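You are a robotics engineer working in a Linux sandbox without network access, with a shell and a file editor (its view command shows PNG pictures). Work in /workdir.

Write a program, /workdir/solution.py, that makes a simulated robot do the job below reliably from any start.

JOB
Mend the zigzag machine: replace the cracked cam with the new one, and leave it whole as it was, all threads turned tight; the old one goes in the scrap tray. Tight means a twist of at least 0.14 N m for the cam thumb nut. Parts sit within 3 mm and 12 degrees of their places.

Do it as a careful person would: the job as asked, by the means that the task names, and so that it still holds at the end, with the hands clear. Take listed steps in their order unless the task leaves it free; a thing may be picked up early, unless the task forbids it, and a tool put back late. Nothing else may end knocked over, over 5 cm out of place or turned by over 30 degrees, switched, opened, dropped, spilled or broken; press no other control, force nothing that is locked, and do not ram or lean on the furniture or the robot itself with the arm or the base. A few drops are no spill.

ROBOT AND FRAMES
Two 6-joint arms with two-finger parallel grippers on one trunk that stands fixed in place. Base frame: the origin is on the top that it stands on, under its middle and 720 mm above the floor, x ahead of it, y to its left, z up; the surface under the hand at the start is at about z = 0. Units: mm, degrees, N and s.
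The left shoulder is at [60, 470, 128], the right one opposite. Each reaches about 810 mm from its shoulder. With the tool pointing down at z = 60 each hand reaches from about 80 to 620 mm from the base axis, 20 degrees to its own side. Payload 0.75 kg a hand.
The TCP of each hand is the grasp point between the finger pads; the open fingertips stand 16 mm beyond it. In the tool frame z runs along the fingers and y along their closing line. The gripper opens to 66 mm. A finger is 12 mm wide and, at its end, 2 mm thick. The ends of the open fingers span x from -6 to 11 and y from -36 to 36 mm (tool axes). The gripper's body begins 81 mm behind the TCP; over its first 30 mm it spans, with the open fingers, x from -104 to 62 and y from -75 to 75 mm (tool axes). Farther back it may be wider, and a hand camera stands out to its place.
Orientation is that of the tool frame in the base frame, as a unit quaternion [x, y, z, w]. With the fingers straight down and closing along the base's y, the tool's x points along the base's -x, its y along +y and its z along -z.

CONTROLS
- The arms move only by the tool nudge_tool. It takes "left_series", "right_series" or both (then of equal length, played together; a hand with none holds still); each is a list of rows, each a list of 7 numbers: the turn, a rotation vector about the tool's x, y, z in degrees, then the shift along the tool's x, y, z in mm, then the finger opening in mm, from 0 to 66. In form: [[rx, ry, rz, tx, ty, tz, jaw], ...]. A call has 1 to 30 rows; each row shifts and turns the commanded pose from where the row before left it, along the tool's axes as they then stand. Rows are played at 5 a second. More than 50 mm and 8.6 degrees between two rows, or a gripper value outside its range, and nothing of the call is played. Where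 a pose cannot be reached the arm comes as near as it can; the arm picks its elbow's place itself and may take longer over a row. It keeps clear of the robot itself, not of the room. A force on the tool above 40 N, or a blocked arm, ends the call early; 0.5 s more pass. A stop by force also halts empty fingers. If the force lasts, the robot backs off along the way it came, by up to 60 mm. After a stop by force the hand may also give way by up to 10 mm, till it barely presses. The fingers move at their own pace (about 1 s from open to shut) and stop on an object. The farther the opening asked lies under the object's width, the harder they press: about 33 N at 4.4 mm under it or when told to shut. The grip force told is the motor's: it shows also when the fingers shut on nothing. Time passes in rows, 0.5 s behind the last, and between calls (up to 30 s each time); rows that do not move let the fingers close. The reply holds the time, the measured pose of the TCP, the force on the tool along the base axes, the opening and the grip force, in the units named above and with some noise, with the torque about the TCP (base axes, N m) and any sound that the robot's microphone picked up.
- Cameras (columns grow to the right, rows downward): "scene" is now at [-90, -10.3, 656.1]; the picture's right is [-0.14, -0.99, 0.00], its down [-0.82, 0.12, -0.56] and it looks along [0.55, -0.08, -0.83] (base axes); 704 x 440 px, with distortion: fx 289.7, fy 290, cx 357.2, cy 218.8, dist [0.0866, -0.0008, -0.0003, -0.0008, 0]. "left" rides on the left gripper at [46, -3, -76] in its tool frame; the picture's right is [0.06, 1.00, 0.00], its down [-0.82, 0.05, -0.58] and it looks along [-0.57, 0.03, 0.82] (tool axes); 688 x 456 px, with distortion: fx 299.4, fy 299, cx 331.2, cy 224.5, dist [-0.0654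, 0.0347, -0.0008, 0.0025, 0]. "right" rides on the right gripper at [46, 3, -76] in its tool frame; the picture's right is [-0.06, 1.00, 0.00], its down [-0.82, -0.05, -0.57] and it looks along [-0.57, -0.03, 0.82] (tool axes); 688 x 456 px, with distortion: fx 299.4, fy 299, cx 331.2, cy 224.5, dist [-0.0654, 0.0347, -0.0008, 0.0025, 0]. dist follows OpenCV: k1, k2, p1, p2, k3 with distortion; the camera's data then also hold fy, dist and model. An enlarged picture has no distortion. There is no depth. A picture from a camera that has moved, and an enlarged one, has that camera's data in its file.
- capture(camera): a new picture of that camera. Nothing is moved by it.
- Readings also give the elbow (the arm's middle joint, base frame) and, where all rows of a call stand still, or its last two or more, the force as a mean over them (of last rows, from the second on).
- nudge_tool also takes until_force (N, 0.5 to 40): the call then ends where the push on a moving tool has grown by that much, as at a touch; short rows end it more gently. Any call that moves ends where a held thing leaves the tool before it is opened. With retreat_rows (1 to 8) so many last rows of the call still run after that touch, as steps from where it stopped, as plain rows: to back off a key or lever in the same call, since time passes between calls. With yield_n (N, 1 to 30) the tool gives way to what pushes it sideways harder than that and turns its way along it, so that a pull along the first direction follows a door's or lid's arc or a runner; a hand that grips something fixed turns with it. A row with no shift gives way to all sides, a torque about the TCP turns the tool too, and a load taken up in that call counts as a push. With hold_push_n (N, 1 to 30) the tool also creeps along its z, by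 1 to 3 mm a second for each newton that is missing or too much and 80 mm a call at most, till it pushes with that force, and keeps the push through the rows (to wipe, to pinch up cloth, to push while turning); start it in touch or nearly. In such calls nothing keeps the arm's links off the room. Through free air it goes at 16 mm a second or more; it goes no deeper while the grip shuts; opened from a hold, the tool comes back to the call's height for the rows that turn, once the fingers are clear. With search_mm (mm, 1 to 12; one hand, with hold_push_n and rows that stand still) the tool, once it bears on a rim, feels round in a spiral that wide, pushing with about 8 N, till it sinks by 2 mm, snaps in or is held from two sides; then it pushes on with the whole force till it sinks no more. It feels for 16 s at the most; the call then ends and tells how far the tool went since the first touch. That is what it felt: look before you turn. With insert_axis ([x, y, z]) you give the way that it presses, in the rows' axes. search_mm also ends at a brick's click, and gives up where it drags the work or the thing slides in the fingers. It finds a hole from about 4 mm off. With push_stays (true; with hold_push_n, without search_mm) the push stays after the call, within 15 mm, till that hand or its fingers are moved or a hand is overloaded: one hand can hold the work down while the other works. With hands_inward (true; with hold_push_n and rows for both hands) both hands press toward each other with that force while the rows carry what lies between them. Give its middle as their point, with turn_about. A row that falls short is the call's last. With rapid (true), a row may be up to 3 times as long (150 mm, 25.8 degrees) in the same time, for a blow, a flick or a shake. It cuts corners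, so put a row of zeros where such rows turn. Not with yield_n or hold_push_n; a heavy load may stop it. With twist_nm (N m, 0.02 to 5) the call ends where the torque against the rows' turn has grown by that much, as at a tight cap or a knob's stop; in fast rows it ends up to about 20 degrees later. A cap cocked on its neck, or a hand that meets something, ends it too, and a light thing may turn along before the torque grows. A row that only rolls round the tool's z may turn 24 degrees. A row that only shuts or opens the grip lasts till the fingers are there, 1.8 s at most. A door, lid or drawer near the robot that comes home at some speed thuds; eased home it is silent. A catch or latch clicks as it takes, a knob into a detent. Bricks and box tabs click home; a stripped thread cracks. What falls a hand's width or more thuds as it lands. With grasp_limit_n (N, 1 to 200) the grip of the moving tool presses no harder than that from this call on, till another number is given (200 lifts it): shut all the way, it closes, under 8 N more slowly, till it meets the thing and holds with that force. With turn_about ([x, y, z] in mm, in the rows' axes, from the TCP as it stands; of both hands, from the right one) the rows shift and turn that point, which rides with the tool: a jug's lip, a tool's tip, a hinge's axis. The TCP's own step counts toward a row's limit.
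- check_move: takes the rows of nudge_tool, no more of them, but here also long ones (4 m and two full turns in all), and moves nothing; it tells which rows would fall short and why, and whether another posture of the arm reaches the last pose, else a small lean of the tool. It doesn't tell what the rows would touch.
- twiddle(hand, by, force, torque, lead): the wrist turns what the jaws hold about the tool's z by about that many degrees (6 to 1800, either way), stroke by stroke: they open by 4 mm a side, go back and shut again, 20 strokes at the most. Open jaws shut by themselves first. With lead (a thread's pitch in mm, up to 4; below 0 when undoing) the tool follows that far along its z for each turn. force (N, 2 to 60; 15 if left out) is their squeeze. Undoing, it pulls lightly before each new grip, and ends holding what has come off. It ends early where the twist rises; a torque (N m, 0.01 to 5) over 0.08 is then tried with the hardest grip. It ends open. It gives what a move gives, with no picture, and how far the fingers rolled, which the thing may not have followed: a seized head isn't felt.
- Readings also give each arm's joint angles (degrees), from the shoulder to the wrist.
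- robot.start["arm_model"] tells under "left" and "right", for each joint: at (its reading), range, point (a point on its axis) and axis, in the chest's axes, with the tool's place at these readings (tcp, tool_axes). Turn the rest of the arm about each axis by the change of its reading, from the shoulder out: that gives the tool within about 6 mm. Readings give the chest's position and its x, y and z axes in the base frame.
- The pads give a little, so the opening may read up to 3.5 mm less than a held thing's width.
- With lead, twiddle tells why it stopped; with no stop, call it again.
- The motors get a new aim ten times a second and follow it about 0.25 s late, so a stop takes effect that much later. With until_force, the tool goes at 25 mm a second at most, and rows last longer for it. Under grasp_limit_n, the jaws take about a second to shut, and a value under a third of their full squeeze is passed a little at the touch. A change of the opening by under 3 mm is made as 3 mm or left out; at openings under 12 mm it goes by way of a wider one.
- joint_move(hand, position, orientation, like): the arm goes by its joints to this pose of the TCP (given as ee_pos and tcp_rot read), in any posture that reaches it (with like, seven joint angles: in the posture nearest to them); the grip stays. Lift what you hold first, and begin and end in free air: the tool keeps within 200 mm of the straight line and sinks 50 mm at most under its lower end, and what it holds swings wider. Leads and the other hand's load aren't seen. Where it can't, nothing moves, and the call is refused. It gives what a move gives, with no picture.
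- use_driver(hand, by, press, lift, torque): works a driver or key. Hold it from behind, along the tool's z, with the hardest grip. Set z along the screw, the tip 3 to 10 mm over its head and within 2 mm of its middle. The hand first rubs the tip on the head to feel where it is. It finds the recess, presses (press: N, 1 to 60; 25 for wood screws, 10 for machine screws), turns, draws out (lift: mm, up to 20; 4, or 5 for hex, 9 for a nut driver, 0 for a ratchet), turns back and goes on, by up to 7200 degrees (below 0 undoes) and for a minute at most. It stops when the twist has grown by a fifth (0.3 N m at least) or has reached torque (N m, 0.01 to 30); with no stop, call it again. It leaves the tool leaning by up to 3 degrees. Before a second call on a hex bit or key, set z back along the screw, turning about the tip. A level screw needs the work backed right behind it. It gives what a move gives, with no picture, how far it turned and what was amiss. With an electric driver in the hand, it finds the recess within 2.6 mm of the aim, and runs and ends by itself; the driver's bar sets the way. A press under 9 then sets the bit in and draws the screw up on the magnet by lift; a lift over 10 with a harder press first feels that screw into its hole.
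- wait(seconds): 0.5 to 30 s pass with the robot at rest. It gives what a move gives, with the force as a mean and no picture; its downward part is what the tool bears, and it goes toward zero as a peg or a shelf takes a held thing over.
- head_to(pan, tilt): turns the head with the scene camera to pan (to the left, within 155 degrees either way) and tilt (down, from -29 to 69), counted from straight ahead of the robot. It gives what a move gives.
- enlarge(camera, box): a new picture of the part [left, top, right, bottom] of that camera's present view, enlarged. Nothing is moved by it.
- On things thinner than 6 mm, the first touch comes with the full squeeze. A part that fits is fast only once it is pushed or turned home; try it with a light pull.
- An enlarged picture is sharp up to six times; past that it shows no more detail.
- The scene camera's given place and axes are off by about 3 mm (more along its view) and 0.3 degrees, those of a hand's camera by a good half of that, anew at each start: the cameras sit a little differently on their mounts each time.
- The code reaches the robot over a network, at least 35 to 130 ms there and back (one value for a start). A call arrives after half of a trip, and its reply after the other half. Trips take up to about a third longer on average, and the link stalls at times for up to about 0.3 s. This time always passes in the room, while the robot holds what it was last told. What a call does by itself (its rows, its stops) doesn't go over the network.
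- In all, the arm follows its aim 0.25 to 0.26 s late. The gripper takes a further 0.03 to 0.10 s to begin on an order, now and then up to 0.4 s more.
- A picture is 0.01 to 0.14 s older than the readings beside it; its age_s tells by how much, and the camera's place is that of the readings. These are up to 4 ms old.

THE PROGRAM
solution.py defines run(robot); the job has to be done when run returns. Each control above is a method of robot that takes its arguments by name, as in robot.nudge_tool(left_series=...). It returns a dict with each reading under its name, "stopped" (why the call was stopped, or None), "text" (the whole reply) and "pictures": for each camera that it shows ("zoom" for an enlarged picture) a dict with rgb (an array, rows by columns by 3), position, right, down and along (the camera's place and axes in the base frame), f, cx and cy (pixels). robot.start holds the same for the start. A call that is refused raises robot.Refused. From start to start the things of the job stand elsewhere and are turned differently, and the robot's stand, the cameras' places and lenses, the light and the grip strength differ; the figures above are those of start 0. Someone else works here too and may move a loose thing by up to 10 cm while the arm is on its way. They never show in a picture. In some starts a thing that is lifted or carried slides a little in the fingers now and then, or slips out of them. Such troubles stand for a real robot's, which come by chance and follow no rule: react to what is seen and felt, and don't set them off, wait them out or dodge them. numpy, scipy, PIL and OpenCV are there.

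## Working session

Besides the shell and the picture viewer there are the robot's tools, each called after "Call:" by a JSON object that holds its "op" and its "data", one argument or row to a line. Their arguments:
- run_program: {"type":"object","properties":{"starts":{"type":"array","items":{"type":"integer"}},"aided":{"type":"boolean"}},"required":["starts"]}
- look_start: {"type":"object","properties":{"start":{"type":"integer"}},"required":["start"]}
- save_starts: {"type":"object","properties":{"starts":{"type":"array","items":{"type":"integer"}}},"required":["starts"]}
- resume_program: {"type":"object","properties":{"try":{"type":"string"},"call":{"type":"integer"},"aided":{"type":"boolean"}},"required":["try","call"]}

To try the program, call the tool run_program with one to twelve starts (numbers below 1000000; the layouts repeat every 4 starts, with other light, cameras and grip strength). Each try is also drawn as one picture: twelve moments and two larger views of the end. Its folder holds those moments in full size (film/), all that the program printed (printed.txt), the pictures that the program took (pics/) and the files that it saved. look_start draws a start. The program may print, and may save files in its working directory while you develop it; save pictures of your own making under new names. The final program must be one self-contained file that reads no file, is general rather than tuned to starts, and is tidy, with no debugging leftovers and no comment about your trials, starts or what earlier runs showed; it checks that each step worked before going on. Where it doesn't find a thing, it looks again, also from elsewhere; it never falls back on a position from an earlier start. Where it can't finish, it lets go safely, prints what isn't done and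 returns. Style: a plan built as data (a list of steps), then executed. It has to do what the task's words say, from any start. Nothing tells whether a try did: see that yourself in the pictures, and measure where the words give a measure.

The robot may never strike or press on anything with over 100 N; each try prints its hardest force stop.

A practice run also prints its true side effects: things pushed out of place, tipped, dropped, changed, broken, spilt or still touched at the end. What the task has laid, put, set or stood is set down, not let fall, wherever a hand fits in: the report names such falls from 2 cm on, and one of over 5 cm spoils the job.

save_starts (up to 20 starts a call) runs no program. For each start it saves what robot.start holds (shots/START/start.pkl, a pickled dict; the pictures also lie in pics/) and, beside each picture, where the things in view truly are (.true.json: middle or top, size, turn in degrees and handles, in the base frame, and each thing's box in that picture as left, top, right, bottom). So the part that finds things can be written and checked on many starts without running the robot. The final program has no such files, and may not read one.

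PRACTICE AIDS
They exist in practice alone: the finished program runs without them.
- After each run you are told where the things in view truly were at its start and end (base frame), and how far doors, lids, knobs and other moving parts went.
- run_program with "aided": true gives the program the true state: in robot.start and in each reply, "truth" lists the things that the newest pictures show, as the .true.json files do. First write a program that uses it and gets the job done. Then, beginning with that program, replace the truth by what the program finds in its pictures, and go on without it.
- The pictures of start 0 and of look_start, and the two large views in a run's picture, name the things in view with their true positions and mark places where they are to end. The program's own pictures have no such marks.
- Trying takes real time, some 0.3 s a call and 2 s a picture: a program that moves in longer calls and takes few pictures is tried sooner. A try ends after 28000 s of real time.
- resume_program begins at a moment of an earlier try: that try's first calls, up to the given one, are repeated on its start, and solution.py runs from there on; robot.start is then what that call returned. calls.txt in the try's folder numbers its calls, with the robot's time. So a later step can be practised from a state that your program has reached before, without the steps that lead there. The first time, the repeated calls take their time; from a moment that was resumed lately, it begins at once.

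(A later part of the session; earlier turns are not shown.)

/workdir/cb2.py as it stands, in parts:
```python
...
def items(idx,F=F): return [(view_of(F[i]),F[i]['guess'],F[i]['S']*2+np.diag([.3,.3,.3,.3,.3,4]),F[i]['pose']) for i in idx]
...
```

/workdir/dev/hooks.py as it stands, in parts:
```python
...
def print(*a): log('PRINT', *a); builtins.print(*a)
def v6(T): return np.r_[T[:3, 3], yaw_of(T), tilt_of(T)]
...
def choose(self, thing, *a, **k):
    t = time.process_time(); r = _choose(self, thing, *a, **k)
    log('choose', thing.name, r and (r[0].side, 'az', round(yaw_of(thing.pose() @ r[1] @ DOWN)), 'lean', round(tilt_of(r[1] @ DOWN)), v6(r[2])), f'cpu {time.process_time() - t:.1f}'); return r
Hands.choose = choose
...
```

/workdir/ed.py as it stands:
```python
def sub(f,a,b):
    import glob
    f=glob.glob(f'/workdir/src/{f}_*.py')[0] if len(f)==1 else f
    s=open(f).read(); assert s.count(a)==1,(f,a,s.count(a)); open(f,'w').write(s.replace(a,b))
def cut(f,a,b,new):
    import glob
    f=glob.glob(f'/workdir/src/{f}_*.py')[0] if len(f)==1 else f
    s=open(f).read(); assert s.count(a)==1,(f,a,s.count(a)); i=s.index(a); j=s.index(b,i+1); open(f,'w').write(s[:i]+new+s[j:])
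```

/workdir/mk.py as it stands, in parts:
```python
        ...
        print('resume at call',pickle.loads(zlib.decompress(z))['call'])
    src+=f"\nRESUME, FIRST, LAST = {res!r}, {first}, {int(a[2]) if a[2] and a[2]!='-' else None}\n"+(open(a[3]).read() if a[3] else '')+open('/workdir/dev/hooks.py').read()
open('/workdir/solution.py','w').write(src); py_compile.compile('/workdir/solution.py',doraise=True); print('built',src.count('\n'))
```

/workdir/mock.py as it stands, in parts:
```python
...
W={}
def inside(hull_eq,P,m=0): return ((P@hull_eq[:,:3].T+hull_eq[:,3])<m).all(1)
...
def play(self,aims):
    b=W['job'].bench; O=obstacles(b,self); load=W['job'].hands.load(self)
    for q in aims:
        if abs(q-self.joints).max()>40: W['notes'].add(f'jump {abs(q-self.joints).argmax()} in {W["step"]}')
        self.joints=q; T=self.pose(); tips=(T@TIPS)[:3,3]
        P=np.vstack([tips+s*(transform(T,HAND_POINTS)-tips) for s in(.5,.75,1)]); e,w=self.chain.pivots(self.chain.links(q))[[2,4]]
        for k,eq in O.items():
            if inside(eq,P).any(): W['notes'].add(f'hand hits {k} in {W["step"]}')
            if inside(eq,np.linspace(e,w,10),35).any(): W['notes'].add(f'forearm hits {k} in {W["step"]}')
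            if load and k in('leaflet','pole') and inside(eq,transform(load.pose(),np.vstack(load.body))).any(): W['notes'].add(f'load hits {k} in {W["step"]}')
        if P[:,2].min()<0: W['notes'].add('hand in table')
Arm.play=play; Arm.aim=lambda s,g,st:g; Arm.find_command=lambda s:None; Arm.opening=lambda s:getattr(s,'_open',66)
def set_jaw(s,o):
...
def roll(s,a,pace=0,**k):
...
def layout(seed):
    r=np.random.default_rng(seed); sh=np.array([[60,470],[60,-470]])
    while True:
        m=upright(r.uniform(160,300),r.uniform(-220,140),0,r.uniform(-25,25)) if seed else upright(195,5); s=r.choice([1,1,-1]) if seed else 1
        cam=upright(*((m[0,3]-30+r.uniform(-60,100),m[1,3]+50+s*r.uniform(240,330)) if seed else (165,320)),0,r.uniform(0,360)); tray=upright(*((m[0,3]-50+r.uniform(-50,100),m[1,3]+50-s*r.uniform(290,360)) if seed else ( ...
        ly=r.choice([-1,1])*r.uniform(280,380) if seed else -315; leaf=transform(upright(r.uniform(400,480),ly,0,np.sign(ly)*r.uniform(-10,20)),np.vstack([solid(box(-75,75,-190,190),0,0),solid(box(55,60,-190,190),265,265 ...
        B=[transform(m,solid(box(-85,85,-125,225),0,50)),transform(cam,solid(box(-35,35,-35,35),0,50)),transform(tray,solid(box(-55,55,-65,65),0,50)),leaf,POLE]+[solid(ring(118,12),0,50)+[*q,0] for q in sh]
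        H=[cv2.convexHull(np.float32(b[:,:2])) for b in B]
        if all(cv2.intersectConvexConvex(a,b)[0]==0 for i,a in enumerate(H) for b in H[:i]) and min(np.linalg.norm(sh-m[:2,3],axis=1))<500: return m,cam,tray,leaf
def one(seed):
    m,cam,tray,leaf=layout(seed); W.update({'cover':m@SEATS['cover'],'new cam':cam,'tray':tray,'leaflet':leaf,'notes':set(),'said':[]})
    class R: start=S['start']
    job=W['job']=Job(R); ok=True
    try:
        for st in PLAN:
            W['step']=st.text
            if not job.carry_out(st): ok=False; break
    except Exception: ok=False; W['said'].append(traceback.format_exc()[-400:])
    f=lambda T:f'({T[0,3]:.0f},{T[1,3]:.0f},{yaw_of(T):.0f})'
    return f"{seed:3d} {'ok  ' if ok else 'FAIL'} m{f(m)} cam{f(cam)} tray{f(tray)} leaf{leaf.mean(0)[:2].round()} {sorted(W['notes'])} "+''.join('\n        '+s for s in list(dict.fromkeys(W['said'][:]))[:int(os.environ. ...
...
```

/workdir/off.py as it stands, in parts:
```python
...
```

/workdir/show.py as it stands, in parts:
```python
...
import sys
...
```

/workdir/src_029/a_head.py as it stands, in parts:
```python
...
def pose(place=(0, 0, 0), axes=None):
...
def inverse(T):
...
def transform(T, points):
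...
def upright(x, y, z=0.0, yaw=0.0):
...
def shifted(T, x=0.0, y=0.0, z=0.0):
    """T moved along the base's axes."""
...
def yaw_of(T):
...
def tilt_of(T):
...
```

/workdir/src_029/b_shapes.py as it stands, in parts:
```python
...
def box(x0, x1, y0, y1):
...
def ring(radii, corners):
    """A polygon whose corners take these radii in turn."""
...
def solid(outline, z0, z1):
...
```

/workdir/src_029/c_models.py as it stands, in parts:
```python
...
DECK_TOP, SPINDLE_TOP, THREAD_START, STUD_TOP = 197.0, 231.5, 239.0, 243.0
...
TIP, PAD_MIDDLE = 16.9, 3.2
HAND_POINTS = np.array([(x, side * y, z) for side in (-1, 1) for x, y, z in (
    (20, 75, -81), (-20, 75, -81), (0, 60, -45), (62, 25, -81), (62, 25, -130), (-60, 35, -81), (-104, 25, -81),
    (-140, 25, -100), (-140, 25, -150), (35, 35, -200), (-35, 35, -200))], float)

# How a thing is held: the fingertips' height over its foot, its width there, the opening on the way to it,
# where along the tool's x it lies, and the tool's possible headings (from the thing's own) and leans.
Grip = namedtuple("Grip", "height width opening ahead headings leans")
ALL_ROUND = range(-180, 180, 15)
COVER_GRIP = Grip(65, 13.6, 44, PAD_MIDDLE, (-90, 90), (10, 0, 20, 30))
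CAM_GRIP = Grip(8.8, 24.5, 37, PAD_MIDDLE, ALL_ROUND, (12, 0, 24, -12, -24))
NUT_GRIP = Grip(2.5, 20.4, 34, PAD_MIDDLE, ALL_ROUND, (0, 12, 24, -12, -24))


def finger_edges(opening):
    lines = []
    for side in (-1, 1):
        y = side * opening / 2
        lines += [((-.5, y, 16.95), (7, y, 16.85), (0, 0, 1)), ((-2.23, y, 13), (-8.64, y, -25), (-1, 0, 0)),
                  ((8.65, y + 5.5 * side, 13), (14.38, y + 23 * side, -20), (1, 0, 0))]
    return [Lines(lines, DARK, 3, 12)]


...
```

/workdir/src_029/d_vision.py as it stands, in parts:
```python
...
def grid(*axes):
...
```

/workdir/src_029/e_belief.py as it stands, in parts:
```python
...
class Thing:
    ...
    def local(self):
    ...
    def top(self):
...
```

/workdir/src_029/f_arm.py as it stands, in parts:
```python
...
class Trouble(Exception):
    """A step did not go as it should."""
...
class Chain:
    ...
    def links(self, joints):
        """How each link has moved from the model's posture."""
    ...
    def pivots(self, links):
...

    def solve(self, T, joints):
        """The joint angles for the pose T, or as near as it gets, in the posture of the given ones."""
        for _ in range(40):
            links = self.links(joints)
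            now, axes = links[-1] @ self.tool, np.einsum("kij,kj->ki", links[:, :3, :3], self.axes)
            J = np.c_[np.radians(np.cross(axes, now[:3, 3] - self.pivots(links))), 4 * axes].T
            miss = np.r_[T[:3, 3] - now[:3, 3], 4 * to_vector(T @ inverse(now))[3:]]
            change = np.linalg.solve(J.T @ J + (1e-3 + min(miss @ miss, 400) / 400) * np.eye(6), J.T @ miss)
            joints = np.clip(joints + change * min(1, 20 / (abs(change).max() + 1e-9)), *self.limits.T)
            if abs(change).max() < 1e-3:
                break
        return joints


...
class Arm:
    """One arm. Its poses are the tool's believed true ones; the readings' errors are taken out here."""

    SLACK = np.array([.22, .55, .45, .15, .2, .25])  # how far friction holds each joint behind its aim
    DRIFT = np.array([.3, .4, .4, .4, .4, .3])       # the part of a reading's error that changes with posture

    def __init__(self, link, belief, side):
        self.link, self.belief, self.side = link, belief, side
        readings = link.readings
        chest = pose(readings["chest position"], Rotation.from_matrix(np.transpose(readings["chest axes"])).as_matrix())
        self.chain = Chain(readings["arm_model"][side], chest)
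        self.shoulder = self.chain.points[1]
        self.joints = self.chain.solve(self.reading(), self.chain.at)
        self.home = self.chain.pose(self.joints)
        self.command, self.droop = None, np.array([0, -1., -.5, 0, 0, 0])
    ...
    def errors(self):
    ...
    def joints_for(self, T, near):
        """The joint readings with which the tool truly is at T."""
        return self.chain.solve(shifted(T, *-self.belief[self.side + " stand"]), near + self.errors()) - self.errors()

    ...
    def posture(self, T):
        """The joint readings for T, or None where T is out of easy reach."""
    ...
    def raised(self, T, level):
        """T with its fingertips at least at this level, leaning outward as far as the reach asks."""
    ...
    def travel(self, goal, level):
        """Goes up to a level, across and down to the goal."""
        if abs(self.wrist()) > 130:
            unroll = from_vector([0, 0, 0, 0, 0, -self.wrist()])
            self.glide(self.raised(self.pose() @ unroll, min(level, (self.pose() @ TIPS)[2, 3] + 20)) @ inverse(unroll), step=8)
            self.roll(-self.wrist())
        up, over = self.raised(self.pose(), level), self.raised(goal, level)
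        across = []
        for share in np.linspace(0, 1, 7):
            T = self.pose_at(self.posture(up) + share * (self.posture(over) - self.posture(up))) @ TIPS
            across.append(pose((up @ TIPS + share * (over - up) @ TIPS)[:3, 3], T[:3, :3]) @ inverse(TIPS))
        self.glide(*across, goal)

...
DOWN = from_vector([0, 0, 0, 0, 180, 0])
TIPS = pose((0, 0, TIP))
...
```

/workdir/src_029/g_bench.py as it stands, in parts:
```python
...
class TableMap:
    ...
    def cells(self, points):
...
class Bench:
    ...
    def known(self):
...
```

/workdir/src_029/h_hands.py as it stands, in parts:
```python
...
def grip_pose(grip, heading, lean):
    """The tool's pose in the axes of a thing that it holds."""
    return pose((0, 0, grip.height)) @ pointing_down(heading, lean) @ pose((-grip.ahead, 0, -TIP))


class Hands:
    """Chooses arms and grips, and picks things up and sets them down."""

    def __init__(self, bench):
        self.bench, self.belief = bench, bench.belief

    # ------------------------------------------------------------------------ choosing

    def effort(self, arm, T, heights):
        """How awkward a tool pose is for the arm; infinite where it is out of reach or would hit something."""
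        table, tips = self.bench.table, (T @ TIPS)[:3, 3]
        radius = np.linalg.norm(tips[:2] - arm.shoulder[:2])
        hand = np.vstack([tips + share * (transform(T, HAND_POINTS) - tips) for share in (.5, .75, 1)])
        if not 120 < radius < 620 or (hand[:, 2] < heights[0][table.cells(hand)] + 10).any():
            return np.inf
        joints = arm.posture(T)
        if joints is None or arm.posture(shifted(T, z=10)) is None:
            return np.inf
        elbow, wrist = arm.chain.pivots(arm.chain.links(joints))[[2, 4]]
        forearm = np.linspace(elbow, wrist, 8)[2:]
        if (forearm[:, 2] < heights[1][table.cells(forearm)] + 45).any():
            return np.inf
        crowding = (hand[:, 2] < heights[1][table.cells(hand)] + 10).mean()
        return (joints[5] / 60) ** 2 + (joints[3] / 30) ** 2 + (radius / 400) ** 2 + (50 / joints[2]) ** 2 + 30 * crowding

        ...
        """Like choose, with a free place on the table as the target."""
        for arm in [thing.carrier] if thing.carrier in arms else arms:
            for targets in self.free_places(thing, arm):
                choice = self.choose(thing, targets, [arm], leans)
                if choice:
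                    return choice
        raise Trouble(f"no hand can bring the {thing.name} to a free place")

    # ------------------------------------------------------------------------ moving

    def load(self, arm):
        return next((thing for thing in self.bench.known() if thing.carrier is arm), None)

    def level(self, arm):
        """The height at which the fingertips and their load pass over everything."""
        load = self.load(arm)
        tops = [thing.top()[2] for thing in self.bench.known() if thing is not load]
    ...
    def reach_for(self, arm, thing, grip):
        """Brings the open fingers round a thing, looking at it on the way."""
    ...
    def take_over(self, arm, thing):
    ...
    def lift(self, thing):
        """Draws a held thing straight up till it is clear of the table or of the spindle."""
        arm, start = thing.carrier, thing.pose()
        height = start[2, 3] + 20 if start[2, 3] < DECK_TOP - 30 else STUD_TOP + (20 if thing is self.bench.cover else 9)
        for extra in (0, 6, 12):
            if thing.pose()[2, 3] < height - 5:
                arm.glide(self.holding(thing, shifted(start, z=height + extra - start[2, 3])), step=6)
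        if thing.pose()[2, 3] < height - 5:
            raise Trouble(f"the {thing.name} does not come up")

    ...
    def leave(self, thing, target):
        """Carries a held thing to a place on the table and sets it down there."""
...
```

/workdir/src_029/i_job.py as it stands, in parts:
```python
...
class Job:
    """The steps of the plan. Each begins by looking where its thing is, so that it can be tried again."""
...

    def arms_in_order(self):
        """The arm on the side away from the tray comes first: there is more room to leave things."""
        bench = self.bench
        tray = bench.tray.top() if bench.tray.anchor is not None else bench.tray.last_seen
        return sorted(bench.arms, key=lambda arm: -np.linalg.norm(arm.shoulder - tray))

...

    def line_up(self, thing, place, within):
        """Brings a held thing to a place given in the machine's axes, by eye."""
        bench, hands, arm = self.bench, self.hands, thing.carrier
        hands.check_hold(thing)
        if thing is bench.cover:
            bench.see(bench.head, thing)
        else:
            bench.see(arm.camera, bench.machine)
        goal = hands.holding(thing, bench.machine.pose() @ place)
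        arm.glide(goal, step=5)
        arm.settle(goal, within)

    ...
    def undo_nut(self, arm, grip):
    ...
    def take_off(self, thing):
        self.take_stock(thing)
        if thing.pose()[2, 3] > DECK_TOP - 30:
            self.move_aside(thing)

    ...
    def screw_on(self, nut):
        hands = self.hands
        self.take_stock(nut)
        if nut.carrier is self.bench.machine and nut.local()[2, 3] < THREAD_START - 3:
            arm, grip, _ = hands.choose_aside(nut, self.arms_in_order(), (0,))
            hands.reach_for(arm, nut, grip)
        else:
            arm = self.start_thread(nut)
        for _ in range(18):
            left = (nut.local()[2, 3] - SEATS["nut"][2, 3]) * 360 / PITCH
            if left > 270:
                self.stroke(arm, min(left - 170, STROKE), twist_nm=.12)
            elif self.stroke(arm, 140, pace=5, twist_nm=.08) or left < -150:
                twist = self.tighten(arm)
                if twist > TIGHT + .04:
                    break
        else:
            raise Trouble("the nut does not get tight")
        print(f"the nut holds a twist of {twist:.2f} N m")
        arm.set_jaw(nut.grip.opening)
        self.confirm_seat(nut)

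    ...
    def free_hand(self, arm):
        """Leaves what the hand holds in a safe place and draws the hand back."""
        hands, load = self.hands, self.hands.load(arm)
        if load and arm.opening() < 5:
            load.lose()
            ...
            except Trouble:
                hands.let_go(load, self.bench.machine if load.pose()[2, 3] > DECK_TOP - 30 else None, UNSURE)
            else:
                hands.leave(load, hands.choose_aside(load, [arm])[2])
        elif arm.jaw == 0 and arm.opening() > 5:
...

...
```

```bash
cd /workdir && python3 - <<'EOF'
from ed import *
# --- arm
sub('f','''    def solve(self, T, joints):
        """The joint angles for the pose T, or as near as it gets, in the posture of the given ones."""
''','''    def solve(self, T, joints, margins=0):
        """The joint angles for the pose T, or as near as it gets, in the posture of the given ones."""
        low, high = self.limits.T
''')
sub('f',"*self.limits.T)\n            if abs(change)","low + margins, high)\n            if abs(change)")
sub('f','''changes with posture
''','''changes with posture
    BENT = np.array([0, 0, 14, 0, 0, 0])             # keeps the elbow from passing through the straight
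''')
sub('f','''        return self.chain.solve(shifted(T, *-self.belief[self.side + " stand"]), near + self.errors()) - self.errors()''',
'''        errors = self.errors()
        return self.chain.solve(shifted(T, *-self.belief[self.side + " stand"]), near + errors, self.BENT) - errors''')
sub('f','''            across.append(pose((up @ TIPS + share * (over - up) @ TIPS)[:3, 3], T[:3, :3]) @ inverse(TIPS))
''','''            T[:3, 3] = (up @ TIPS + share * (over - up) @ TIPS)[:3, 3]
            across.append(self.raised(T @ inverse(TIPS), 0))
''')
# --- grips
cut('c','# How a thing is held','def finger_edges','''# How a thing is held: the fingertips' height over its foot, its width there, the opening on the way to it,
# how high its foot has to go over the machine before it may tip, and the tool's headings (from its own) and leans.
Grip = namedtuple("Grip", "height width opening clear headings leans")
ALL_ROUND = range(-180, 180, 15)
COVER_GRIP = Grip(65, 13.6, 44, STUD_TOP + 30, (-90, 90), (10, 0, 20, 30, 40))
CAM_GRIP = Grip(8.8, 24.5, 37, STUD_TOP + 9, ALL_ROUND, (12, 0, 24, -12, -24, 36))
NUT_GRIP = Grip(2.5, 20.4, 34, STUD_TOP, ALL_ROUND, (0, 12, 24, -12, -24))


''')
sub('h','pose((-grip.ahead, 0, -TIP))','pose((-PAD_MIDDLE, 0, -TIP))')
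cut('h','    def effort(self','    # ------------------------------------------------------------------------ moving','''    def effort(self, arm, thing, place, grip, heights):
        """How awkward it is to hold a thing at a place; infinite where that is out of reach or would hit something."""
        table, T = self.bench.table, place @ grip
        tips = (T @ TIPS)[:3, 3]
        radius = np.linalg.norm(tips[:2] - arm.shoulder[:2])
        hand = np.vstack([tips + share * (transform(T, HAND_POINTS) - tips) for share in (.5, .75, 1)])
        if not 120 < radius < 660 or (hand[:, 2] < heights[0][table.cells(hand)] + 10).any():
            return np.inf
        joints = arm.posture(T)
        if joints is None or arm.posture(shifted(T, z=max(thing.grip.clear - place[2, 3], 4) if on_deck(place) else 20)) is None:
            return np.inf
        elbow, wrist = arm.chain.pivots(arm.chain.links(joints))[[2, 4]]
        forearm = np.linspace(elbow, wrist, 8)[2:]
        if (forearm[:, 2] < heights[1][table.cells(forearm)] + 45).any():
            return np.inf
        crowding = (hand[:, 2] < heights[1][table.cells(hand)] + 10).mean()
        return (joints[5] / 60) ** 2 + (joints[3] / 30) ** 2 + (radius / 400) ** 2 + (50 / joints[2]) ** 2 + 30 * crowding

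    def heights(self, thing):
        """Height maps of what the hand has to keep off, with a narrow and a wide margin."""
        stack = [other for other in self.bench.known() if other.carrier is self.bench.machine and other is not self.bench.cover]
        return [self.bench.table.heights([thing] + stack, margin) for margin in (10, 32)]

    def grips_on(self, thing, leans=None):
        """The ways to take a thing where it is, the easiest first, each with that place as its target."""
        if thing.carrier in self.bench.arms:
            return [Move(0, thing.carrier, inverse(thing.local()), thing.pose())]
        heights, moves = self.heights(thing), []
        for arm in self.bench.arms:
            for rank, lean in enumerate(leans or thing.grip.leans):
                for heading in thing.grip.headings:
                    grip = grip_pose(thing.grip, heading, lean)
                    moves.append(Move(rank + self.effort(arm, thing, thing.pose(), grip, heights), arm, grip, thing.pose()))
        return sorted((move for move in moves if np.isfinite(move.effort)), key=lambda move: move.effort)

    def choose(self, thing, grips, targets):
        """The easiest move from one of these grips to one of these targets, or None."""
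        heights, best = self.heights(thing), Move(np.inf, None, None, None)
        for first, arm, grip, _ in grips:
            for target in targets if first + 1 < best.effort else ():
                effort = first + self.effort(arm, thing, target, grip, heights)
                if effort < best.effort:
                    best = Move(effort, arm, grip, target)
        return best if best.arm else None

    def free_places(self, thing, arms):
        """Places on the bare table, well apart from everything else, that suit these arms: each one's cost and poses."""
        table, long = self.bench.table, thing is self.bench.cover
        places = grid(np.arange(12, 600, 16), np.arange(-560, 560, 16), [0], np.arange(-90, 90, 15) if long else [0])
        radius = np.max([np.linalg.norm(places[:, :2] - arm.shoulder[:2], axis=1) for arm in arms], 0)
        room = table.room()
        if long:
            along = np.c_[-np.sin(np.radians(places[:, 3])), np.cos(np.radians(places[:, 3]))]
            spare = np.min([room[table.cells(places[:, :2] + k * along)] for k in range(-110, 111, 22)], 0) - 52
            cost = ((radius - 440) / 80) ** 2 + (places[:, 3] / 40) ** 2 - np.minimum(spare, 40) / 8
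        else:
            spare, way = room[table.cells(places)] - 30, np.linalg.norm(places[:, :3] - self.bench.machine.top(), axis=1)
            cost = ((radius - 320) / 80) ** 2 + way / 100 - np.minimum(spare, 40) / 10
        cost += 8 * (places[:, 0] < 170)  # near the table's edge, and where it would hide the rest
        cost[(spare < 5) | (radius > 640)] = np.inf
        for _ in range(16):
            if np.isfinite(cost.min()):
                x, y, z, yaw = places[cost.argmin()]
                yield cost.min(), [upright(x, y, z, yaw + turn) for turn in range(0, 360, 180 if long else 20)]
                cost[(np.linalg.norm(places[:, :2] - (x, y), axis=1) < 50) & (abs(places[:, 3] - yaw) < 40)] = np.inf

    def choose_aside(self, thing, leans=None, also_for=None):
        """The easiest move to a free place on the table, which may also have to suit a given arm."""
        grips, moves = self.grips_on(thing, leans), []
        for arm in self.bench.arms:
            for cost, targets in self.free_places(thing, [arm, also_for or arm]):
                move = self.choose(thing, [grip for grip in grips if grip.arm is arm], targets)
                if move:
                    moves.append(move._replace(effort=move.effort + cost))
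                    break
        if not moves:
            raise Trouble(f"no hand can bring the {thing.name} to a free place")
        return min(moves, key=lambda move: move.effort)

''')
sub('h','''class Hands:''','''def on_deck(T):
    """Whether a pose lies up on the machine and not down on the table."""
    return T[2, 3] > DECK_TOP - 30


Move = namedtuple("Move", "effort arm grip target")


class Hands:''')
sub('h','height = start[2, 3] + 20 if start[2, 3] < DECK_TOP - 30 else STUD_TOP + (20 if thing is self.bench.cover else 9)','height = STUD_TOP + (20 if thing is self.bench.cover else 9) if on_deck(start) else start[2, 3] + 20')
cut('i','    def arms_in_order','    def line_up','''    def pick(self, thing, move):
        self.hands.reach_for(move.arm, thing, move.grip)
        if thing is self.bench.nut and thing.carrier is self.bench.machine:
            self.undo_nut(move.arm, move.grip)
        else:
            self.hands.take_over(move.arm, thing)
        self.hands.lift(thing)

    def move_aside(self, thing, also_for=None):
        threaded = thing is self.bench.nut and thing.carrier is self.bench.machine
        move = self.hands.choose_aside(thing, (0,) if threaded else None, also_for)
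        self.pick(thing, move)
        self.hands.leave(thing, move.target)

    def fetch(self, thing, targets, leans=None):
        """Picks a thing up in a grip that suits one of the targets, which is returned."""
        move = self.hands.choose(thing, self.hands.grips_on(thing, leans), targets)
        if not move:
            self.move_aside(thing, min(self.bench.arms, key=lambda arm: np.linalg.norm(arm.shoulder - targets[0][:3, 3])))
            raise Trouble(f"the {thing.name} had to be moved to a handier place first")
        self.pick(thing, move)
        return move.target

''')
sub('i','if thing.pose()[2, 3] > DECK_TOP - 30:\n            self.move_aside','if on_deck(thing.pose()):\n            self.move_aside')
sub('i','arm, grip, _ = hands.choose_aside(nut, self.arms_in_order(), (0,))','_, arm, grip, _ = hands.choose_aside(nut, (0,))')
sub('i','if load.pose()[2, 3] > DECK_TOP - 30 else None','if on_deck(load.pose()) else None')
sub('i','hands.choose_aside(load, [arm])[2]','hands.choose_aside(load).target')
sub('dev/hooks.py',"""r and (r[0].side, 'az', round(yaw_of(thing.pose() @ r[1] @ DOWN)), 'lean', round(tilt_of(r[1] @ DOWN)), v6(r[2]))""","""r and (round(r.effort, 1), r.arm.side, 'az', round(yaw_of(thing.pose() @ r.grip @ DOWN)), 'lean', round(tilt_of(r.grip @ DOWN)), v6(r.target))""")

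s=open('mock.py').read()
s=s.replace("""        if P[:,2].min()<0""","""        if load and W['travel']:
            body=np.vstack(load.body); foot=body[body[:,2]==0]; foot=np.vstack([np.linspace(a,c,12) for a,c in zip(foot,np.roll(foot,1,0))]); foot=transform(load.pose(),foot)
            stack=ConvexHull(transform(b.machine.pose(),solid(ring(23 if load.name in('cover','nut') else 4,8),190,245 if load.name=='cover' else 233 if load.name=='nut' else 243))).equations
            for k,eq in list(O.items())+[('stack',stack)]:
                if k[:4]!='tray' and inside(eq,foot).any(): W['notes'].add(f'load hits {k} in {W["step"]}')
        if P[:,2].min()<0""")
s=s.replace("Arm.play=play;","""_travel=Arm.travel
def travel(s,*a):
    W['travel']=True
    try: _travel(s,*a)
    finally: W['travel']=False
Arm.travel=travel
_pick=Job.pick
def pick(s,thing,move):
    W['moves'].append(f"{move.arm.side[0]}{tilt_of(move.grip@DOWN):.0f}>({move.target[0,3]:.0f},{move.target[1,3]:.0f})"); _pick(s,thing,move)
Job.pick=pick
Arm.play=play;""")
s=s.replace("'said':[]}","'said':[],'moves':[],'travel':False}")
s=s.replace("        B=[transform(m","""        if 0<seed<1000:
            G=upright(195+r.uniform(-30,70),5+r.uniform(-70,70),0,r.uniform(-15,15))@upright(-195,-5); j=lambda a=25:r.uniform(-a,a); m=G@upright(195,5); s=r.choice([1,1,-1])
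            cam=G@upright(165+j(),57+s*263+j(),0,r.uniform(0,360)); tray=G@upright(145+j(),57-s*317+j(),0,j(15))
            leaf=transform(upright(r.uniform(400,480),-s*r.uniform(290,350),0,-s*r.uniform(-10,20)),np.vstack([solid(box(-75,75,-190,190),0,0),solid(box(55,60,-190,190),265,265)]))
        B=[transform(m""")
s=s.replace("""{sorted(W['notes'])} \"""","""{sorted(W['notes'])} {' '.join(W['moves']) if os.environ.get('M') else ''}\"""")
open('mock.py','w').write(s)
EOF
time M=1 python3 mock.py 0:1; time python3 mock.py 1:41
```

```text
  0 ok   m(195,5,0) cam(165,320,-131) tray(145,-260,0) leaf[ 432. -310.] [] l10>(492,464) l0>(364,400) l12>(268,384) r12>(145,-260) l12>(195,5) l12>(195,5) l0>(195,5) l10>(195,58)
  1 ok   m(244,-23,-1) cam(204,-247,93) tray(215,336,-2) leaf[507. 354.] [] 
  2 ok   m(167,52,-12) cam(204,372,169) tray(87,-189,-10) leaf[ 477. -330.] [] 
  3 ok   m(233,-13,3) cam(196,309,-169) tray(199,-295,3) leaf[ 439. -322.] ['hand hits machine0 in fit the new cam'] 
  4 ok   m(196,48,-12) cam(253,379,72) tray(75,-183,-8) leaf[ 447. -316.] [] 
  5 ok   m(235,-2,9) cam(144,293,-63) tray(227,-271,1) leaf[ 430. -342.] [] 
  6 ok   m(201,-21,11) cam(84,295,-51) tray(228,-309,4) leaf[ 490. -311.] [] 
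  7 ok   m(210,6,2) cam(185,326,-2) tray(153,-278,5) leaf[ 432. -295.] [] 
  8 ok   m(214,-55,6) cam(136,273,-137) tray(202,-322,-2) leaf[ 441. -301.] [] 
  9 ok   m(188,-12,4) cam(153,280,-21) tray(169,-288,-6) leaf[ 476. -325.] [] 
 10 ok   m(236,46,-14) cam(284,345,140) tray(139,-202,-28) leaf[ 429. -322.] [] 
 11 ok   m(193,-46,9) cam(114,277,-154) tray(209,-326,10) leaf[ 467. -315.] [] 
 12 ok   m(227,-4,-6) cam(245,291,139) tray(163,-244,8) leaf[ 447. -349.] [] 
 13 ok   m(261,27,-1) cam(250,342,44) tray(210,-224,6) leaf[ 471. -355.] [] 
 14 ok   m(239,-9,0) cam(215,329,108) tray(188,-255,2) leaf[ 462. -326.] [] 
 15 ok   m(259,-62,12) cam(153,239,-8) tray(251,-314,11) leaf[ 505. -343.] [] 
 16 ok   m(242,69,-12) cam(291,373,-137) tray(112,-192,-1) leaf[ 462. -306.] [] 
 17 ok   m(265,52,-14) cam(311,339,51) tray(136,-192,-12) leaf[ 464. -352.] [] 
 18 ok   m(254,68,-14) cam(312,384,-145) tray(124,-166,-6) leaf[ 429. -342.] [] 
 19 ok   m(236,-39,11) cam(138,239,78) tray(249,-288,25) leaf[ 493. -312.] [] 
 20 ok   m(226,-26,-10) cam(237,292,15) tray(106,-272,-14) leaf[ 508. -315.] [] 
 21 ok   m(249,62,7) cam(180,361,-20) tray(207,-192,0) leaf[ 440. -347.] [] 
 22 ok   m(176,-23,-11) cam(102,-209,43) tray(209,351,-16) leaf[497. 291.] [] 
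 23 ok   m(210,-23,-3) cam(208,299,-96) tray(122,-275,-2) leaf[ 496. -342.] [] 
 24 ok   m(250,18,11) cam(154,308,-68) tray(233,-244,13) leaf[ 432. -305.] [] 
 25 ok   m(191,-23,8) cam(108,262,-16) tray(169,-291,6) leaf[ 501. -296.] [] 
 26 ok   m(217,-37,-7) cam(243,269,-42) tray(124,-271,-0) leaf[ 503. -344.] [] 
 27 ok   m(256,-23,-4) cam(239,309,158) tray(195,-264,-18) leaf[ 456. -340.] [] 
 28 ok   m(222,42,-3) cam(231,361,55) tray(155,-209,5) leaf[ 438. -340.] [] 
 29 ok   m(251,23,-9) cam(265,316,-27) tray(179,-242,-10) leaf[ 449. -345.] [] 
 30 ok   m(180,-6,-8) cam(195,297,144) tray(112,-269,5) leaf[ 454. -347.] [] 
 31 ok   m(186,-6,-12) cam(207,287,-69) tray(102,-258,-8) leaf[ 475. -339.] [] 
 32 ok   m(240,48,7) cam(195,341,-18) tray(208,-216,-1) leaf[ 470. -347.] [] 
 33 ok   m(237,-5,-3) cam(231,320,55) tray(168,-291,-2) leaf[ 430. -326.] [] 
 34 ok   m(259,-63,3) cam(235,246,121) tray(227,-346,-11) leaf[ 491. -331.] [] 
 35 ok   m(219,47,-9) cam(226,364,95) tray(122,-190,-19) leaf[ 487. -291.] [] 
 36 ok   m(258,-35,-7) cam(263,270,-93) tray(200,-288,-21) leaf[ 466. -323.] [] 
 37 ok   m(178,34,-9) cam(205,327,102) tray(87,-213,-12) leaf[ 508. -331.] [] 
 38 ok   m(232,-9,1) cam(193,291,-59) tray(186,-269,5) leaf[ 444. -302.] [] 
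 39 ok   m(169,-35,6) cam(101,282,-75) tray(164,-278,13) leaf[ 487. -300.] [] 
 40 ok   m(179,22,-0) cam(134,328,119) tray(120,-263,2) leaf[ 477. -296.] [] 
real	0m9.884s
user	0m9.739s
sys	0m0.068s

real	3m23.351s
user	6m35.789s
sys	0m0.628s
```

```bash
cd /workdir && M=1 python3 mock.py 3,0 && time python3 mock.py 1000:1060 | grep -v "ok  .*\[\] $"
```

```text
  3 ok   m(233,-13,3) cam(196,309,-169) tray(199,-295,3) leaf[ 439. -322.] ['hand hits machine0 in fit the new cam'] l20>(492,464) r0>(252,-496) l12>(348,368) r12>(199,-295) l12>(233,-13) l12>(233,-13) r0>(233,-13) l20>(231,39)
  0 ok   m(195,5,0) cam(165,320,-131) tray(145,-260,0) leaf[ 432. -310.] [] l10>(492,464) l0>(364,400) l12>(268,384) r12>(145,-260) l12>(195,5) l12>(195,5) l0>(195,5) l10>(195,58)
1001 ok   m(221,-182,-17) cam(239,-409,-9) tray(233,159,-19) leaf[472. 306.] ['forearm hits machine0 in lay the cracked cam in the scrap tray'] 
1002 ok   m(294,-104,14) cam(245,250,-75) tray(262,-366,-5) leaf[467. 365.] ['hand hits pole in fit the new cam'] 
        fit the new cam: the new cam had to be moved to a handier place first @put_on/fetch
        fit the new cam: the new cam had to be moved to a handier place first @put_on/fetch
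1008 FAIL m(183,73,-14) cam(251,439,144) tray(87,-186,-6) leaf[445. 300.] [] 
        take the cover off: no hand can bring the cover to a free place @take_off/move_aside/choose_aside
1012 FAIL m(250,102,-1) cam(214,404,-56) tray(253,-181,1) leaf[ 493. -304.] [] 
        take the cover off: no hand can bring the cover to a free place @take_off/move_aside/choose_aside
1013 FAIL m(264,70,17) cam(270,380,-103) tray(288,-212,5) leaf[493. 310.] [] 
        take the cover off: no hand can bring the cover to a free place @take_off/move_aside/choose_aside
1016 FAIL m(281,117,21) cam(225,425,-133) tray(240,-172,-7) leaf[444. 358.] [] 
        take the cover off: no hand can bring the cover to a free place @take_off/move_aside/choose_aside
1017 FAIL m(289,76,24) cam(210,403,-140) tray(259,-186,-17) leaf[499. 317.] [] 
        take the cover off: no hand can bring the cover to a free place @take_off/move_aside/choose_aside
1023 FAIL m(207,106,20) cam(249,420,32) tray(148,-183,14) leaf[442. 317.] [] 
        take the cover off: no hand can bring the cover to a free place @take_off/move_aside/choose_aside
1024 ok   m(205,-127,-6) cam(215,-321,-41) tray(227,261,-13) leaf[461. 374.] ['hand hits machine0 in lay the cracked cam in the scrap tray'] 
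1029 FAIL m(246,-217,-17) cam(291,107,-14) tray(231,-526,-14) leaf[452. 333.] [] 
        take the cover off: no hand can bring the cover to a free place @take_off/move_aside/choose_aside
1032 FAIL m(227,121,1) cam(254,419,-40) tray(140,-183,-18) leaf[ 489. -357.] [] 
        take the cover off: no hand can bring the cover to a free place @take_off/move_aside/choose_aside
1033 FAIL m(276,94,21) cam(275,464,-142) tray(219,-174,-14) leaf[475. 332.] [] 
        take the cover off: no hand can bring the cover to a free place @take_off/move_aside/choose_aside
        lay the cracked cam in the scrap tray: the cracked cam had to be moved to a handier place first @scrap/fetch
1035 FAIL m(235,-205,17) cam(188,111,-119) tray(240,-508,-18) leaf[ 503. -364.] [] 
        take the cover off: no hand can bring the cover to a free place @take_off/move_aside/choose_aside
1036 ok   m(288,-197,21) cam(358,129,-48) tray(248,-498,-16) leaf[445. 352.] ['forearm hits machine0 in fit the new cam'] 
        fit the new cam: the new cam had to be moved to a handier place first @put_on/fetch
1038 FAIL m(206,-185,-5) cam(205,162,-90) tray(247,-486,-16) leaf[ 461. -336.] [] 
        take the cover off: no hand can bring the cover to a free place @take_off/move_aside/choose_aside
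        fit the new cam: the new cam had to be moved to a handier place first @put_on/fetch
1043 FAIL m(263,-191,-17) cam(237,118,82) tray(244,-468,-8) leaf[503. 340.] [] 
        take the cover off: no hand can bring the cover to a free place @take_off/move_aside/choose_aside
1048 FAIL m(272,129,11) cam(288,477,127) tray(237,-122,1) leaf[ 458. -323.] [] 
        take the cover off: no hand can bring the cover to a free place @take_off/move_aside/choose_aside
1052 FAIL m(285,-155,-23) cam(278,186,-138) tray(283,-444,-7) leaf[456. 294.] [] 
        take the cover off: no hand can bring the cover to a free place @take_off/move_aside/choose_aside
1053 ok   m(278,-110,16) cam(316,210,-138) tray(284,-415,-17) leaf[ 506. -364.] ['hand hits pole in fit the new cam'] 
        fit the new cam: the new cam had to be moved to a handier place first @put_on/fetch
1054 FAIL m(219,86,14) cam(214,399,-31) tray(186,-183,1) leaf[463. 287.] [] 
        take the cover off: no hand can bring the cover to a free place @take_off/move_aside/choose_aside
1055 ok   m(277,-34,20) cam(275,261,178) tray(184,-276,-19) leaf[507. 359.] ['hand hits pole in fit the new cam'] 
        fit the new cam: the new cam had to be moved to a handier place first @put_on/fetch
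1059 FAIL m(248,98,12) cam(315,455,99) tray(162,-162,22) leaf[ 450. -340.] [] 
        take the cover off: no hand can bring the cover to a free place @take_off/move_aside/choose_aside
real	4m50.192s
user	9m3.210s
sys	0m0.838s
```

```bash
cd /workdir && python3 - <<'EOF'
s=open('mock.py').read()
s=s.replace("""            if inside(eq,P).any(): W['notes'].add(f'hand hits {k} in {W["step"]}')""","""            if inside(eq,P).any():
                W['notes'].add(f'hand hits {k} in {W["step"]}'); d=(P@eq[:,:3].T+eq[:,3]).max(1)
                if os.environ.get('V'): builtins.print('   hit',k,'depth',-d.min().round(),'point',HAND_POINTS[d.argmin()%len(HAND_POINTS)],'at',P[d.argmin()].round(),'tips',tips.round(),'tilt',round(tilt_of(T@DOWN)),q.round(),[f.name for f in traceback.extract_stack()[-7:-1]])""")
open('mock.py','w').write(s)
EOF
V=1 M=1 python3 mock.py 3,1024 | cut -c1-260;  V=1 M=1 python3 mock.py 1002,1055 | cut -c1-260
```

```text
   hit machine0 depth 3.0 point [-140.   25. -150.] at [165.  75. 184.] tips [229. 262.  88.] tilt 36 [ 78.  -5. 129. -36.  73.  -3.] ['carry_out', 'scrap', 'rest', 'travel', 'travel', 'glide']
   hit machine0 depth 3.0 point [-140.   25. -150.] at [165.  75. 207.] tips [229. 262. 111.] tilt 36 [ 78.  -8. 127. -35.  77.  -6.] ['carry_out', 'scrap', 'rest', 'travel', 'travel', 'glide']
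   hit machine0 depth 32.0 point [-140.  -25. -100.] at [229. 154. 163.] tips [197. 311.  73.] tilt 12 [ 59. -16. 136. -10.  68.  -1.] ['put_on', 'mount', 'travel', 'travel', 'travel', 'glide']
   hit machine0 depth 27.0 point [-140.  -25. -100.] at [229. 154. 186.] tips [197. 311.  96.] tilt 12 [ 59. -18. 133. -10.  74.  -2.] ['put_on', 'mount', 'travel', 'travel', 'travel', 'glide']
   hit machine0 depth 3.0 point [-140.  -25. -100.] at [229. 154. 210.] tips [197. 311. 119.] tilt 12 [ 59. -20. 129.  -9.  79.  -3.] ['put_on', 'mount', 'travel', 'travel', 'travel', 'glide']
  3 ok   m(233,-13,3) cam(196,309,-169) tray(199,-295,3) leaf[ 439. -322.] ['hand hits machine0 in fit the new cam'] l20>(492,464) r0>(252,-496) l12>(348,368) r12>(199,-295) l12>(233,-13) l12>(233,-13) r0>(233,-13) l20>(231,39)
1024 ok   m(205,-127,-6) cam(215,-321,-41) tray(227,261,-13) leaf[461. 374.] ['hand hits machine0 in lay the cracked cam in the scrap tray'] r10>(524,-464) r0>(364,-464) r12>(332,-560) l36>(227,261) r24>(205,-127) r12>(205,-127) r0>(205,-127) r10>(211,-75)
   hit pole depth 8.0 point [-140.  -25. -150.] at [ -6. -38. 291.] tips [ 169. -112.  182.] tilt 23 [ 84.  37.  44. -13.  81. -99.] ['move_aside', 'leave', 'travel', 'travel', 'travel', 'glide']
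   hit pole depth 3.0 point [-140.  -25. -150.] at [ -5. -43. 271.] tips [ 169. -112.  157.] tilt 20 [ 84.  39.  44. -13.  81. -99.] ['move_aside', 'leave', 'travel', 'travel', 'travel', 'glide']
   hit pole depth 0.0 point [-140.  -25. -150.] at [ -5. -46. 273.] tips [ 169. -112.  157.] tilt 19 [  84.   41.   40.  -13.   85. -100.] ['free_hands', 'free_hand', 'rest', 'travel', 'travel', 'glide']
   hit pole depth 5.0 point [-140.  -25. -150.] at [ -6. -41. 292.] tips [ 169. -112.  180.] tilt 21 [  84.   39.   40.  -13.   85. -100.] ['free_hands', 'free_hand', 'rest', 'travel', 'travel', 'glide']
   hit pole depth 6.0 point [ 20.  75. -81.] at [ 32. -21. 294.] tips [  15. -128.  232.] tilt 34 [85. 38. 35. 28. 85. 88.] ['move_aside', 'leave', 'travel', 'travel', 'travel', 'glide']
   hit pole depth 7.0 point [ 20.  75. -81.] at [ 32. -24. 274.] tips [  15. -128.  207.] tilt 33 [85. 40. 37. 27. 85. 88.] ['move_aside', 'leave', 'travel', 'travel', 'travel', 'glide']
   hit pole depth 5.0 point [ 20.  75. -81.] at [ 32. -27. 254.] tips [  15. -128.  182.] tilt 31 [85. 41. 38. 27. 85. 88.] ['move_aside', 'leave', 'travel', 'travel', 'travel', 'glide']
   hit pole depth 4.0 point [ 20.  75. -81.] at [ 31. -31. 234.] tips [  15. -128.  157.] tilt 29 [85. 43. 39. 26. 85. 88.] ['move_aside', 'leave', 'travel', 'travel', 'travel', 'glide']
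   hit pole depth 1.0 point [ 20.  75. -81.] at [ 31. -34. 213.] tips [  15. -128.  132.] tilt 28 [85. 46. 38. 26. 85. 88.] ['move_aside', 'leave', 'travel', 'travel', 'travel', 'glide']
   hit pole depth 1.0 point [ 20.  75. -81.] at [ 31. -34. 215.] tips [  15. -128.  133.] tilt 28 [85. 46. 38. 26. 86. 88.] ['free_hands', 'free_hand', 'rest', 'travel', 'travel', 'glide']
   hit pole depth 4.0 point [ 20.  75. -81.] at [ 31. -31. 233.] tips [  15. -128.  157.] tilt 29 [85. 43. 39. 26. 85. 88.] ['free_hands', 'free_hand', 'rest', 'travel', 'travel', 'glide']
   hit pole depth 5.0 point [ 20.  75. -81.] at [ 32. -27. 252.] tips [  15. -128.  180.] tilt 31 [85. 41. 39. 27. 84. 88.] ['free_hands', 'free_hand', 'rest', 'travel', 'travel', 'glide']
   hit pole depth 7.0 point [ 20.  75. -81.] at [ 32. -24. 270.] tips [  15. -128.  203.] tilt 33 [85. 39. 39. 27. 84. 87.] ['free_hands', 'free_hand', 'rest', 'travel', 'travel', 'glide']
   hit pole depth 8.0 point [ 20.  75. -81.] at [ 32. -21. 289.] tips [  15. -128.  226.] tilt 34 [85. 38. 38. 28. 84. 87.] ['free_hands', 'free_hand', 'rest', 'travel', 'travel', 'glide']
1002 ok   m(294,-104,14) cam(245,250,-75) tray(262,-366,-5) leaf[467. 365.] ['hand hits pole in fit the new cam'] r20>(476,-496) r0>(172,-240) r12>(172,-160) r12>(262,-366) l12>(172,160) l24>(12,-128) r12>(294,-104) r12>(294,-104) r0>(294,-104) r20>(281,-53)
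        fit the new cam: the new cam had to be moved to a handier place first @put_on/fetch
1055 ok   m(277,-34,20) cam(275,261,178) tray(184,-276,-19) leaf[507. 359.] ['hand hits pole in fit the new cam'] r40>(508,-432) r0>(348,-304) r12>(364,-400) r12>(184,-276) l12>(172,-112) r24>(277,-34) r12>(277,-34) r0>(277,-34) r40>(259,16)
        fit the new cam: the new cam had to be moved to a handier place first @put_on/fetch
```

```bash
cd /workdir && python3 - <<'EOF'
from ed import *
sub('h','''        if joints is None or arm.posture(shifted(T, z=max(thing.grip.clear - place[2, 3], 4) if on_deck(place) else 20)) is None:
            return np.inf
''','''        rise = max(thing.grip.clear - place[2, 3], 4) if on_deck(place) else 20
        if joints is None or abs(joints[5]) > 120 or arm.posture(shifted(T, z=rise)) is None:
            return np.inf
''')
EOF
V=1 M=1 python3 mock.py 3,0 | cut -c1-220; grep -h "PRINT" runs/028_start*/log.txt | grep -v "take the cover" | cut -c1-170; python3 slips.py 02 2>&1 | tail -30 | cut -c1-220
```

```text
  3 ok   m(233,-13,3) cam(196,309,-169) tray(199,-295,3) leaf[ 439. -322.] [] l20>(492,464) r0>(252,-496) l12>(348,368) r12>(199,-295) l12>(233,-13) l12>(233,-13) r0>(233,-13) l20>(231,39)
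  0 ok   m(195,5,0) cam(165,320,-131) tray(145,-260,0) leaf[ 432. -310.] [] l10>(492,464) l0>(364,400) l12>(268,384) r12>(145,-260) l12>(195,5) l12>(195,5) l0>(195,5) l10>(195,58)
[118] PRINT DROPPED nut d 23 z 263
[121] PRINT LIES nut TRUE [210.0, 68.0, 208.0] yaw -16.0 tilt 36 z [194.0, 222.0]
[180] PRINT FOUND [ 563.31 -166.58    0.01    0.      0.01] TRUE [210.0, 68.0, 208.0] yaw -16.0 tilt 36 z [194.0, 222.0]
[180] PRINT FAILED no hand can bring the nut to a free place
[205] PRINT DROPPED scallop cam d 13 z 269
[208] PRINT LIES scallop cam 
[268] PRINT FOUND [ 616.53 -178.06    0.05  179.58    0.01] 
[268] PRINT FAILED no hand can bring the scallop cam to a free place
[296] PRINT DROPPED cracked cam d 3 z 262
[299] PRINT LIES cracked cam TRUE [169.0, -39.0, 205.0] yaw 146.0 tilt 180 z [197.0, 213.0]
[398] PRINT FAILED the cracked cam is nowhere to be seen
[118] PRINT DROPPED nut d 12 z 265
[121] PRINT LIES nut TRUE [199.0, 152.0, 208.0] yaw 176.0 tilt 90 z [195.0, 221.0]
[179] PRINT FOUND [ 553.81 -169.55    0.01    0.      0.01] TRUE [199.0, 152.0, 208.0] yaw 176.0 tilt 90 z [195.0, 221.0]
[179] PRINT FAILED no hand can bring the nut to a free place
[212] PRINT DROPPED scallop cam d 16 z 258
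[215] PRINT LIES scallop cam TRUE [184.0, 109.0, 209.0] yaw 17.0 tilt 11 z [196.0, 222.0]
[273] PRINT FOUND [ 609.13 -182.96    0.04 -156.88    0.01] TRUE [184.0, 109.0, 209.0] yaw 17.0 tilt 11 z [196.0, 222.0]
[273] PRINT FAILED no hand can bring the scallop cam to a free place
[298] PRINT DROPPED cracked cam d 12 z 253
[301] PRINT LIES cracked cam TRUE [210.0, -43.0, 205.0] yaw 200.0 tilt 180 z [197.0, 213.0]
[401] PRINT FAILED the cracked cam is nowhere to be seen
[122] PRINT DROPPED nut d 23 z 271
[125] PRINT LIES nut 
[185] PRINT FOUND [ 582.65 -180.92    0.01   -0.      0.  ] 
[185] PRINT FAILED no hand can bring the nut to a free place
[217] PRINT DROPPED scallop cam d 18 z 262
[220] PRINT LIES scallop cam TRUE [560.0, -87.0, 8.0] yaw -24.0 tilt 180 z [0.0, 16.0]
[230] PRINT FOUND [ 574.84  -87.67    0.05 -116.17    0.06] TRUE [560.0, -87.0, 8.0] yaw -24.0 tilt 180 z [0.0, 16.0]
[230] PRINT FAILED no hand can bring the scallop cam to a free place
[254] PRINT DROPPED cracked cam d 22 z 261
[257] PRINT LIES cracked cam TRUE [216.0, -408.0, 8.0] yaw -21.0 tilt 180 z [0.0, 16.0]
[349] PRINT FOUND [ 215.76 -414.05    0.05   19.41    0.01] TRUE [216.0, -408.0, 8.0] yaw -21.0 tilt 180 z [0.0, 16.0]
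[353] PRINT FAILED the cracked cam is not where it was
[132] PRINT DROPPED nut d 20 z 268
[135] PRINT LIES nut TRUE [211.0, 36.0, 208.0] yaw 187.0 tilt 90 z [193.0, 223.0]
[188] PRINT FOUND [ 377.49 -340.48   -0.03   -0.      0.01] TRUE [211.0, 36.0, 208.0] yaw 187.0 tilt 90 z [193.0, 223.0]
[188] PRINT FAILED no hand can bring the nut to a free place
[215] PRINT DROPPED scallop cam d 21 z 265
[218] PRINT LIES scallop cam 
[285] PRINT FOUND [343.52 174.25   0.12  36.32   0.03] 
[295] PRINT FAILED the scallop cam is not where it was
[326] PRINT DROPPED cracked cam d 4 z 265
[329] PRINT LIES cracked cam 
[429] PRINT FAILED the cracked cam is nowhere to be seen
[130] PRINT DROPPED nut d 14 z 269
[133] PRINT LIES nut TRUE [190.0, 111.0, 208.0] yaw 7.0 tilt 90 z [195.0, 221.0]
[191] PRINT FOUND [ 545.8  -204.78    0.01    0.      0.  ] TRUE [190.0, 111.0, 208.0] yaw 7.0 tilt 90 z [195.0, 221.0]
[191] PRINT FAILED no hand can bring the nut to a free place
[222] PRINT DROPPED scallop cam d 6 z 267
[225] PRINT LIES scallop cam TRUE [550.0, -79.0, 8.0] yaw 41.0 tilt 0 z [0.0, 16.0]
[236] PRINT FOUND [556.57 -80.37   0.05  40.99   0.04] TRUE [550.0, -79.0, 8.0] yaw 41.0 tilt 0 z [0.0, 16.0]
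[236] PRINT FAILED no hand can bring the scallop cam to a free place
[263] PRINT DROPPED cracked cam d 8 z 271
[266] PRINT LIES cracked cam TRUE [245.0, -209.0, 8.0] yaw 25.0 tilt 0 z [0.0, 16.0]
[278] PRINT FOUND [ 250.56 -211.68    0.07   25.58    0.04] TRUE [245.0, -209.0, 8.0] yaw 25.0 tilt 0 z [0.0, 16.0]
[300] PRINT MOVED
[118] PRINT DROPPED nut d 11 z 259
[121] PRINT LIES nut TRUE [199.0, 125.0, 208.0] yaw 148.0 tilt 90 z [195.0, 221.0]
[176] PRINT FOUND [ 391.06 -289.7    -0.     -0.      0.01] TRUE [199.0, 125.0, 208.0] yaw 148.0 tilt 90 z [195.0, 221.0]
[176] PRINT FAILED no hand can bring the nut to a free place
[209] PRINT DROPPED scallop cam d 16 z 262
[212] PRINT LIES scallop cam 
[312] PRINT FAILED the scallop cam is nowhere to be seen
[335] PRINT DROPPED cracked cam d 12 z 259
[338] PRINT LIES cracked cam TRUE [267.0, -301.0, 8.0] yaw 237.0 tilt 180 z [0.0, 16.0]
[430] PRINT FOUND [ 266.   -301.32    0.01   -2.82    0.01] TRUE [267.0, -301.0, 8.0] yaw 237.0 tilt 180 z [0.0, 16.0]
[440] PRINT FAILED the fingers shut to 0.0 mm on the cracked cam
```

```bash
cd /workdir && cat rv.py | head -30; python3 show.py 028_start5:341 028_start5:344 028_start2:103 028_start3:80
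```

```text
from vt import *
def runfits(run):
    z=sorted(glob.glob(f'/workdir/runs/{run}/pics/*zoom.png')); F=pickle.load(open(f'/workdir/runs/{run}/fits.pkl','rb'))
    for f in F: f['file']=z[f['zoom']]
    return F
def view_of(f):
    v=View(load(f['file'])); v.hidden=np.unpackbits(f['hidden'])[:v.hidden.size].reshape(v.hidden.shape); return v
def rect(v,T,z,R=28,s=12,marks=()):
    a=(np.arange(2*R*s)+.5)/s-R; X,Y=np.meshgrid(a,-a)
    uv=v.pixels(transform(T,np.stack([X,Y,0*X+z],-1))).astype('f4'); im=cv2.remap(v.rgb,uv[...,0],uv[...,1],cv2.INTER_CUBIC)
    im=np.clip(im*min(2.5,230/np.percentile(im,99)),0,255).astype('u1')
    for p in marks: cv2.circle(im,(int((p[0]+R)*s),int((R-p[1])*s)),1,(0,255,0),-1)
    return im
```

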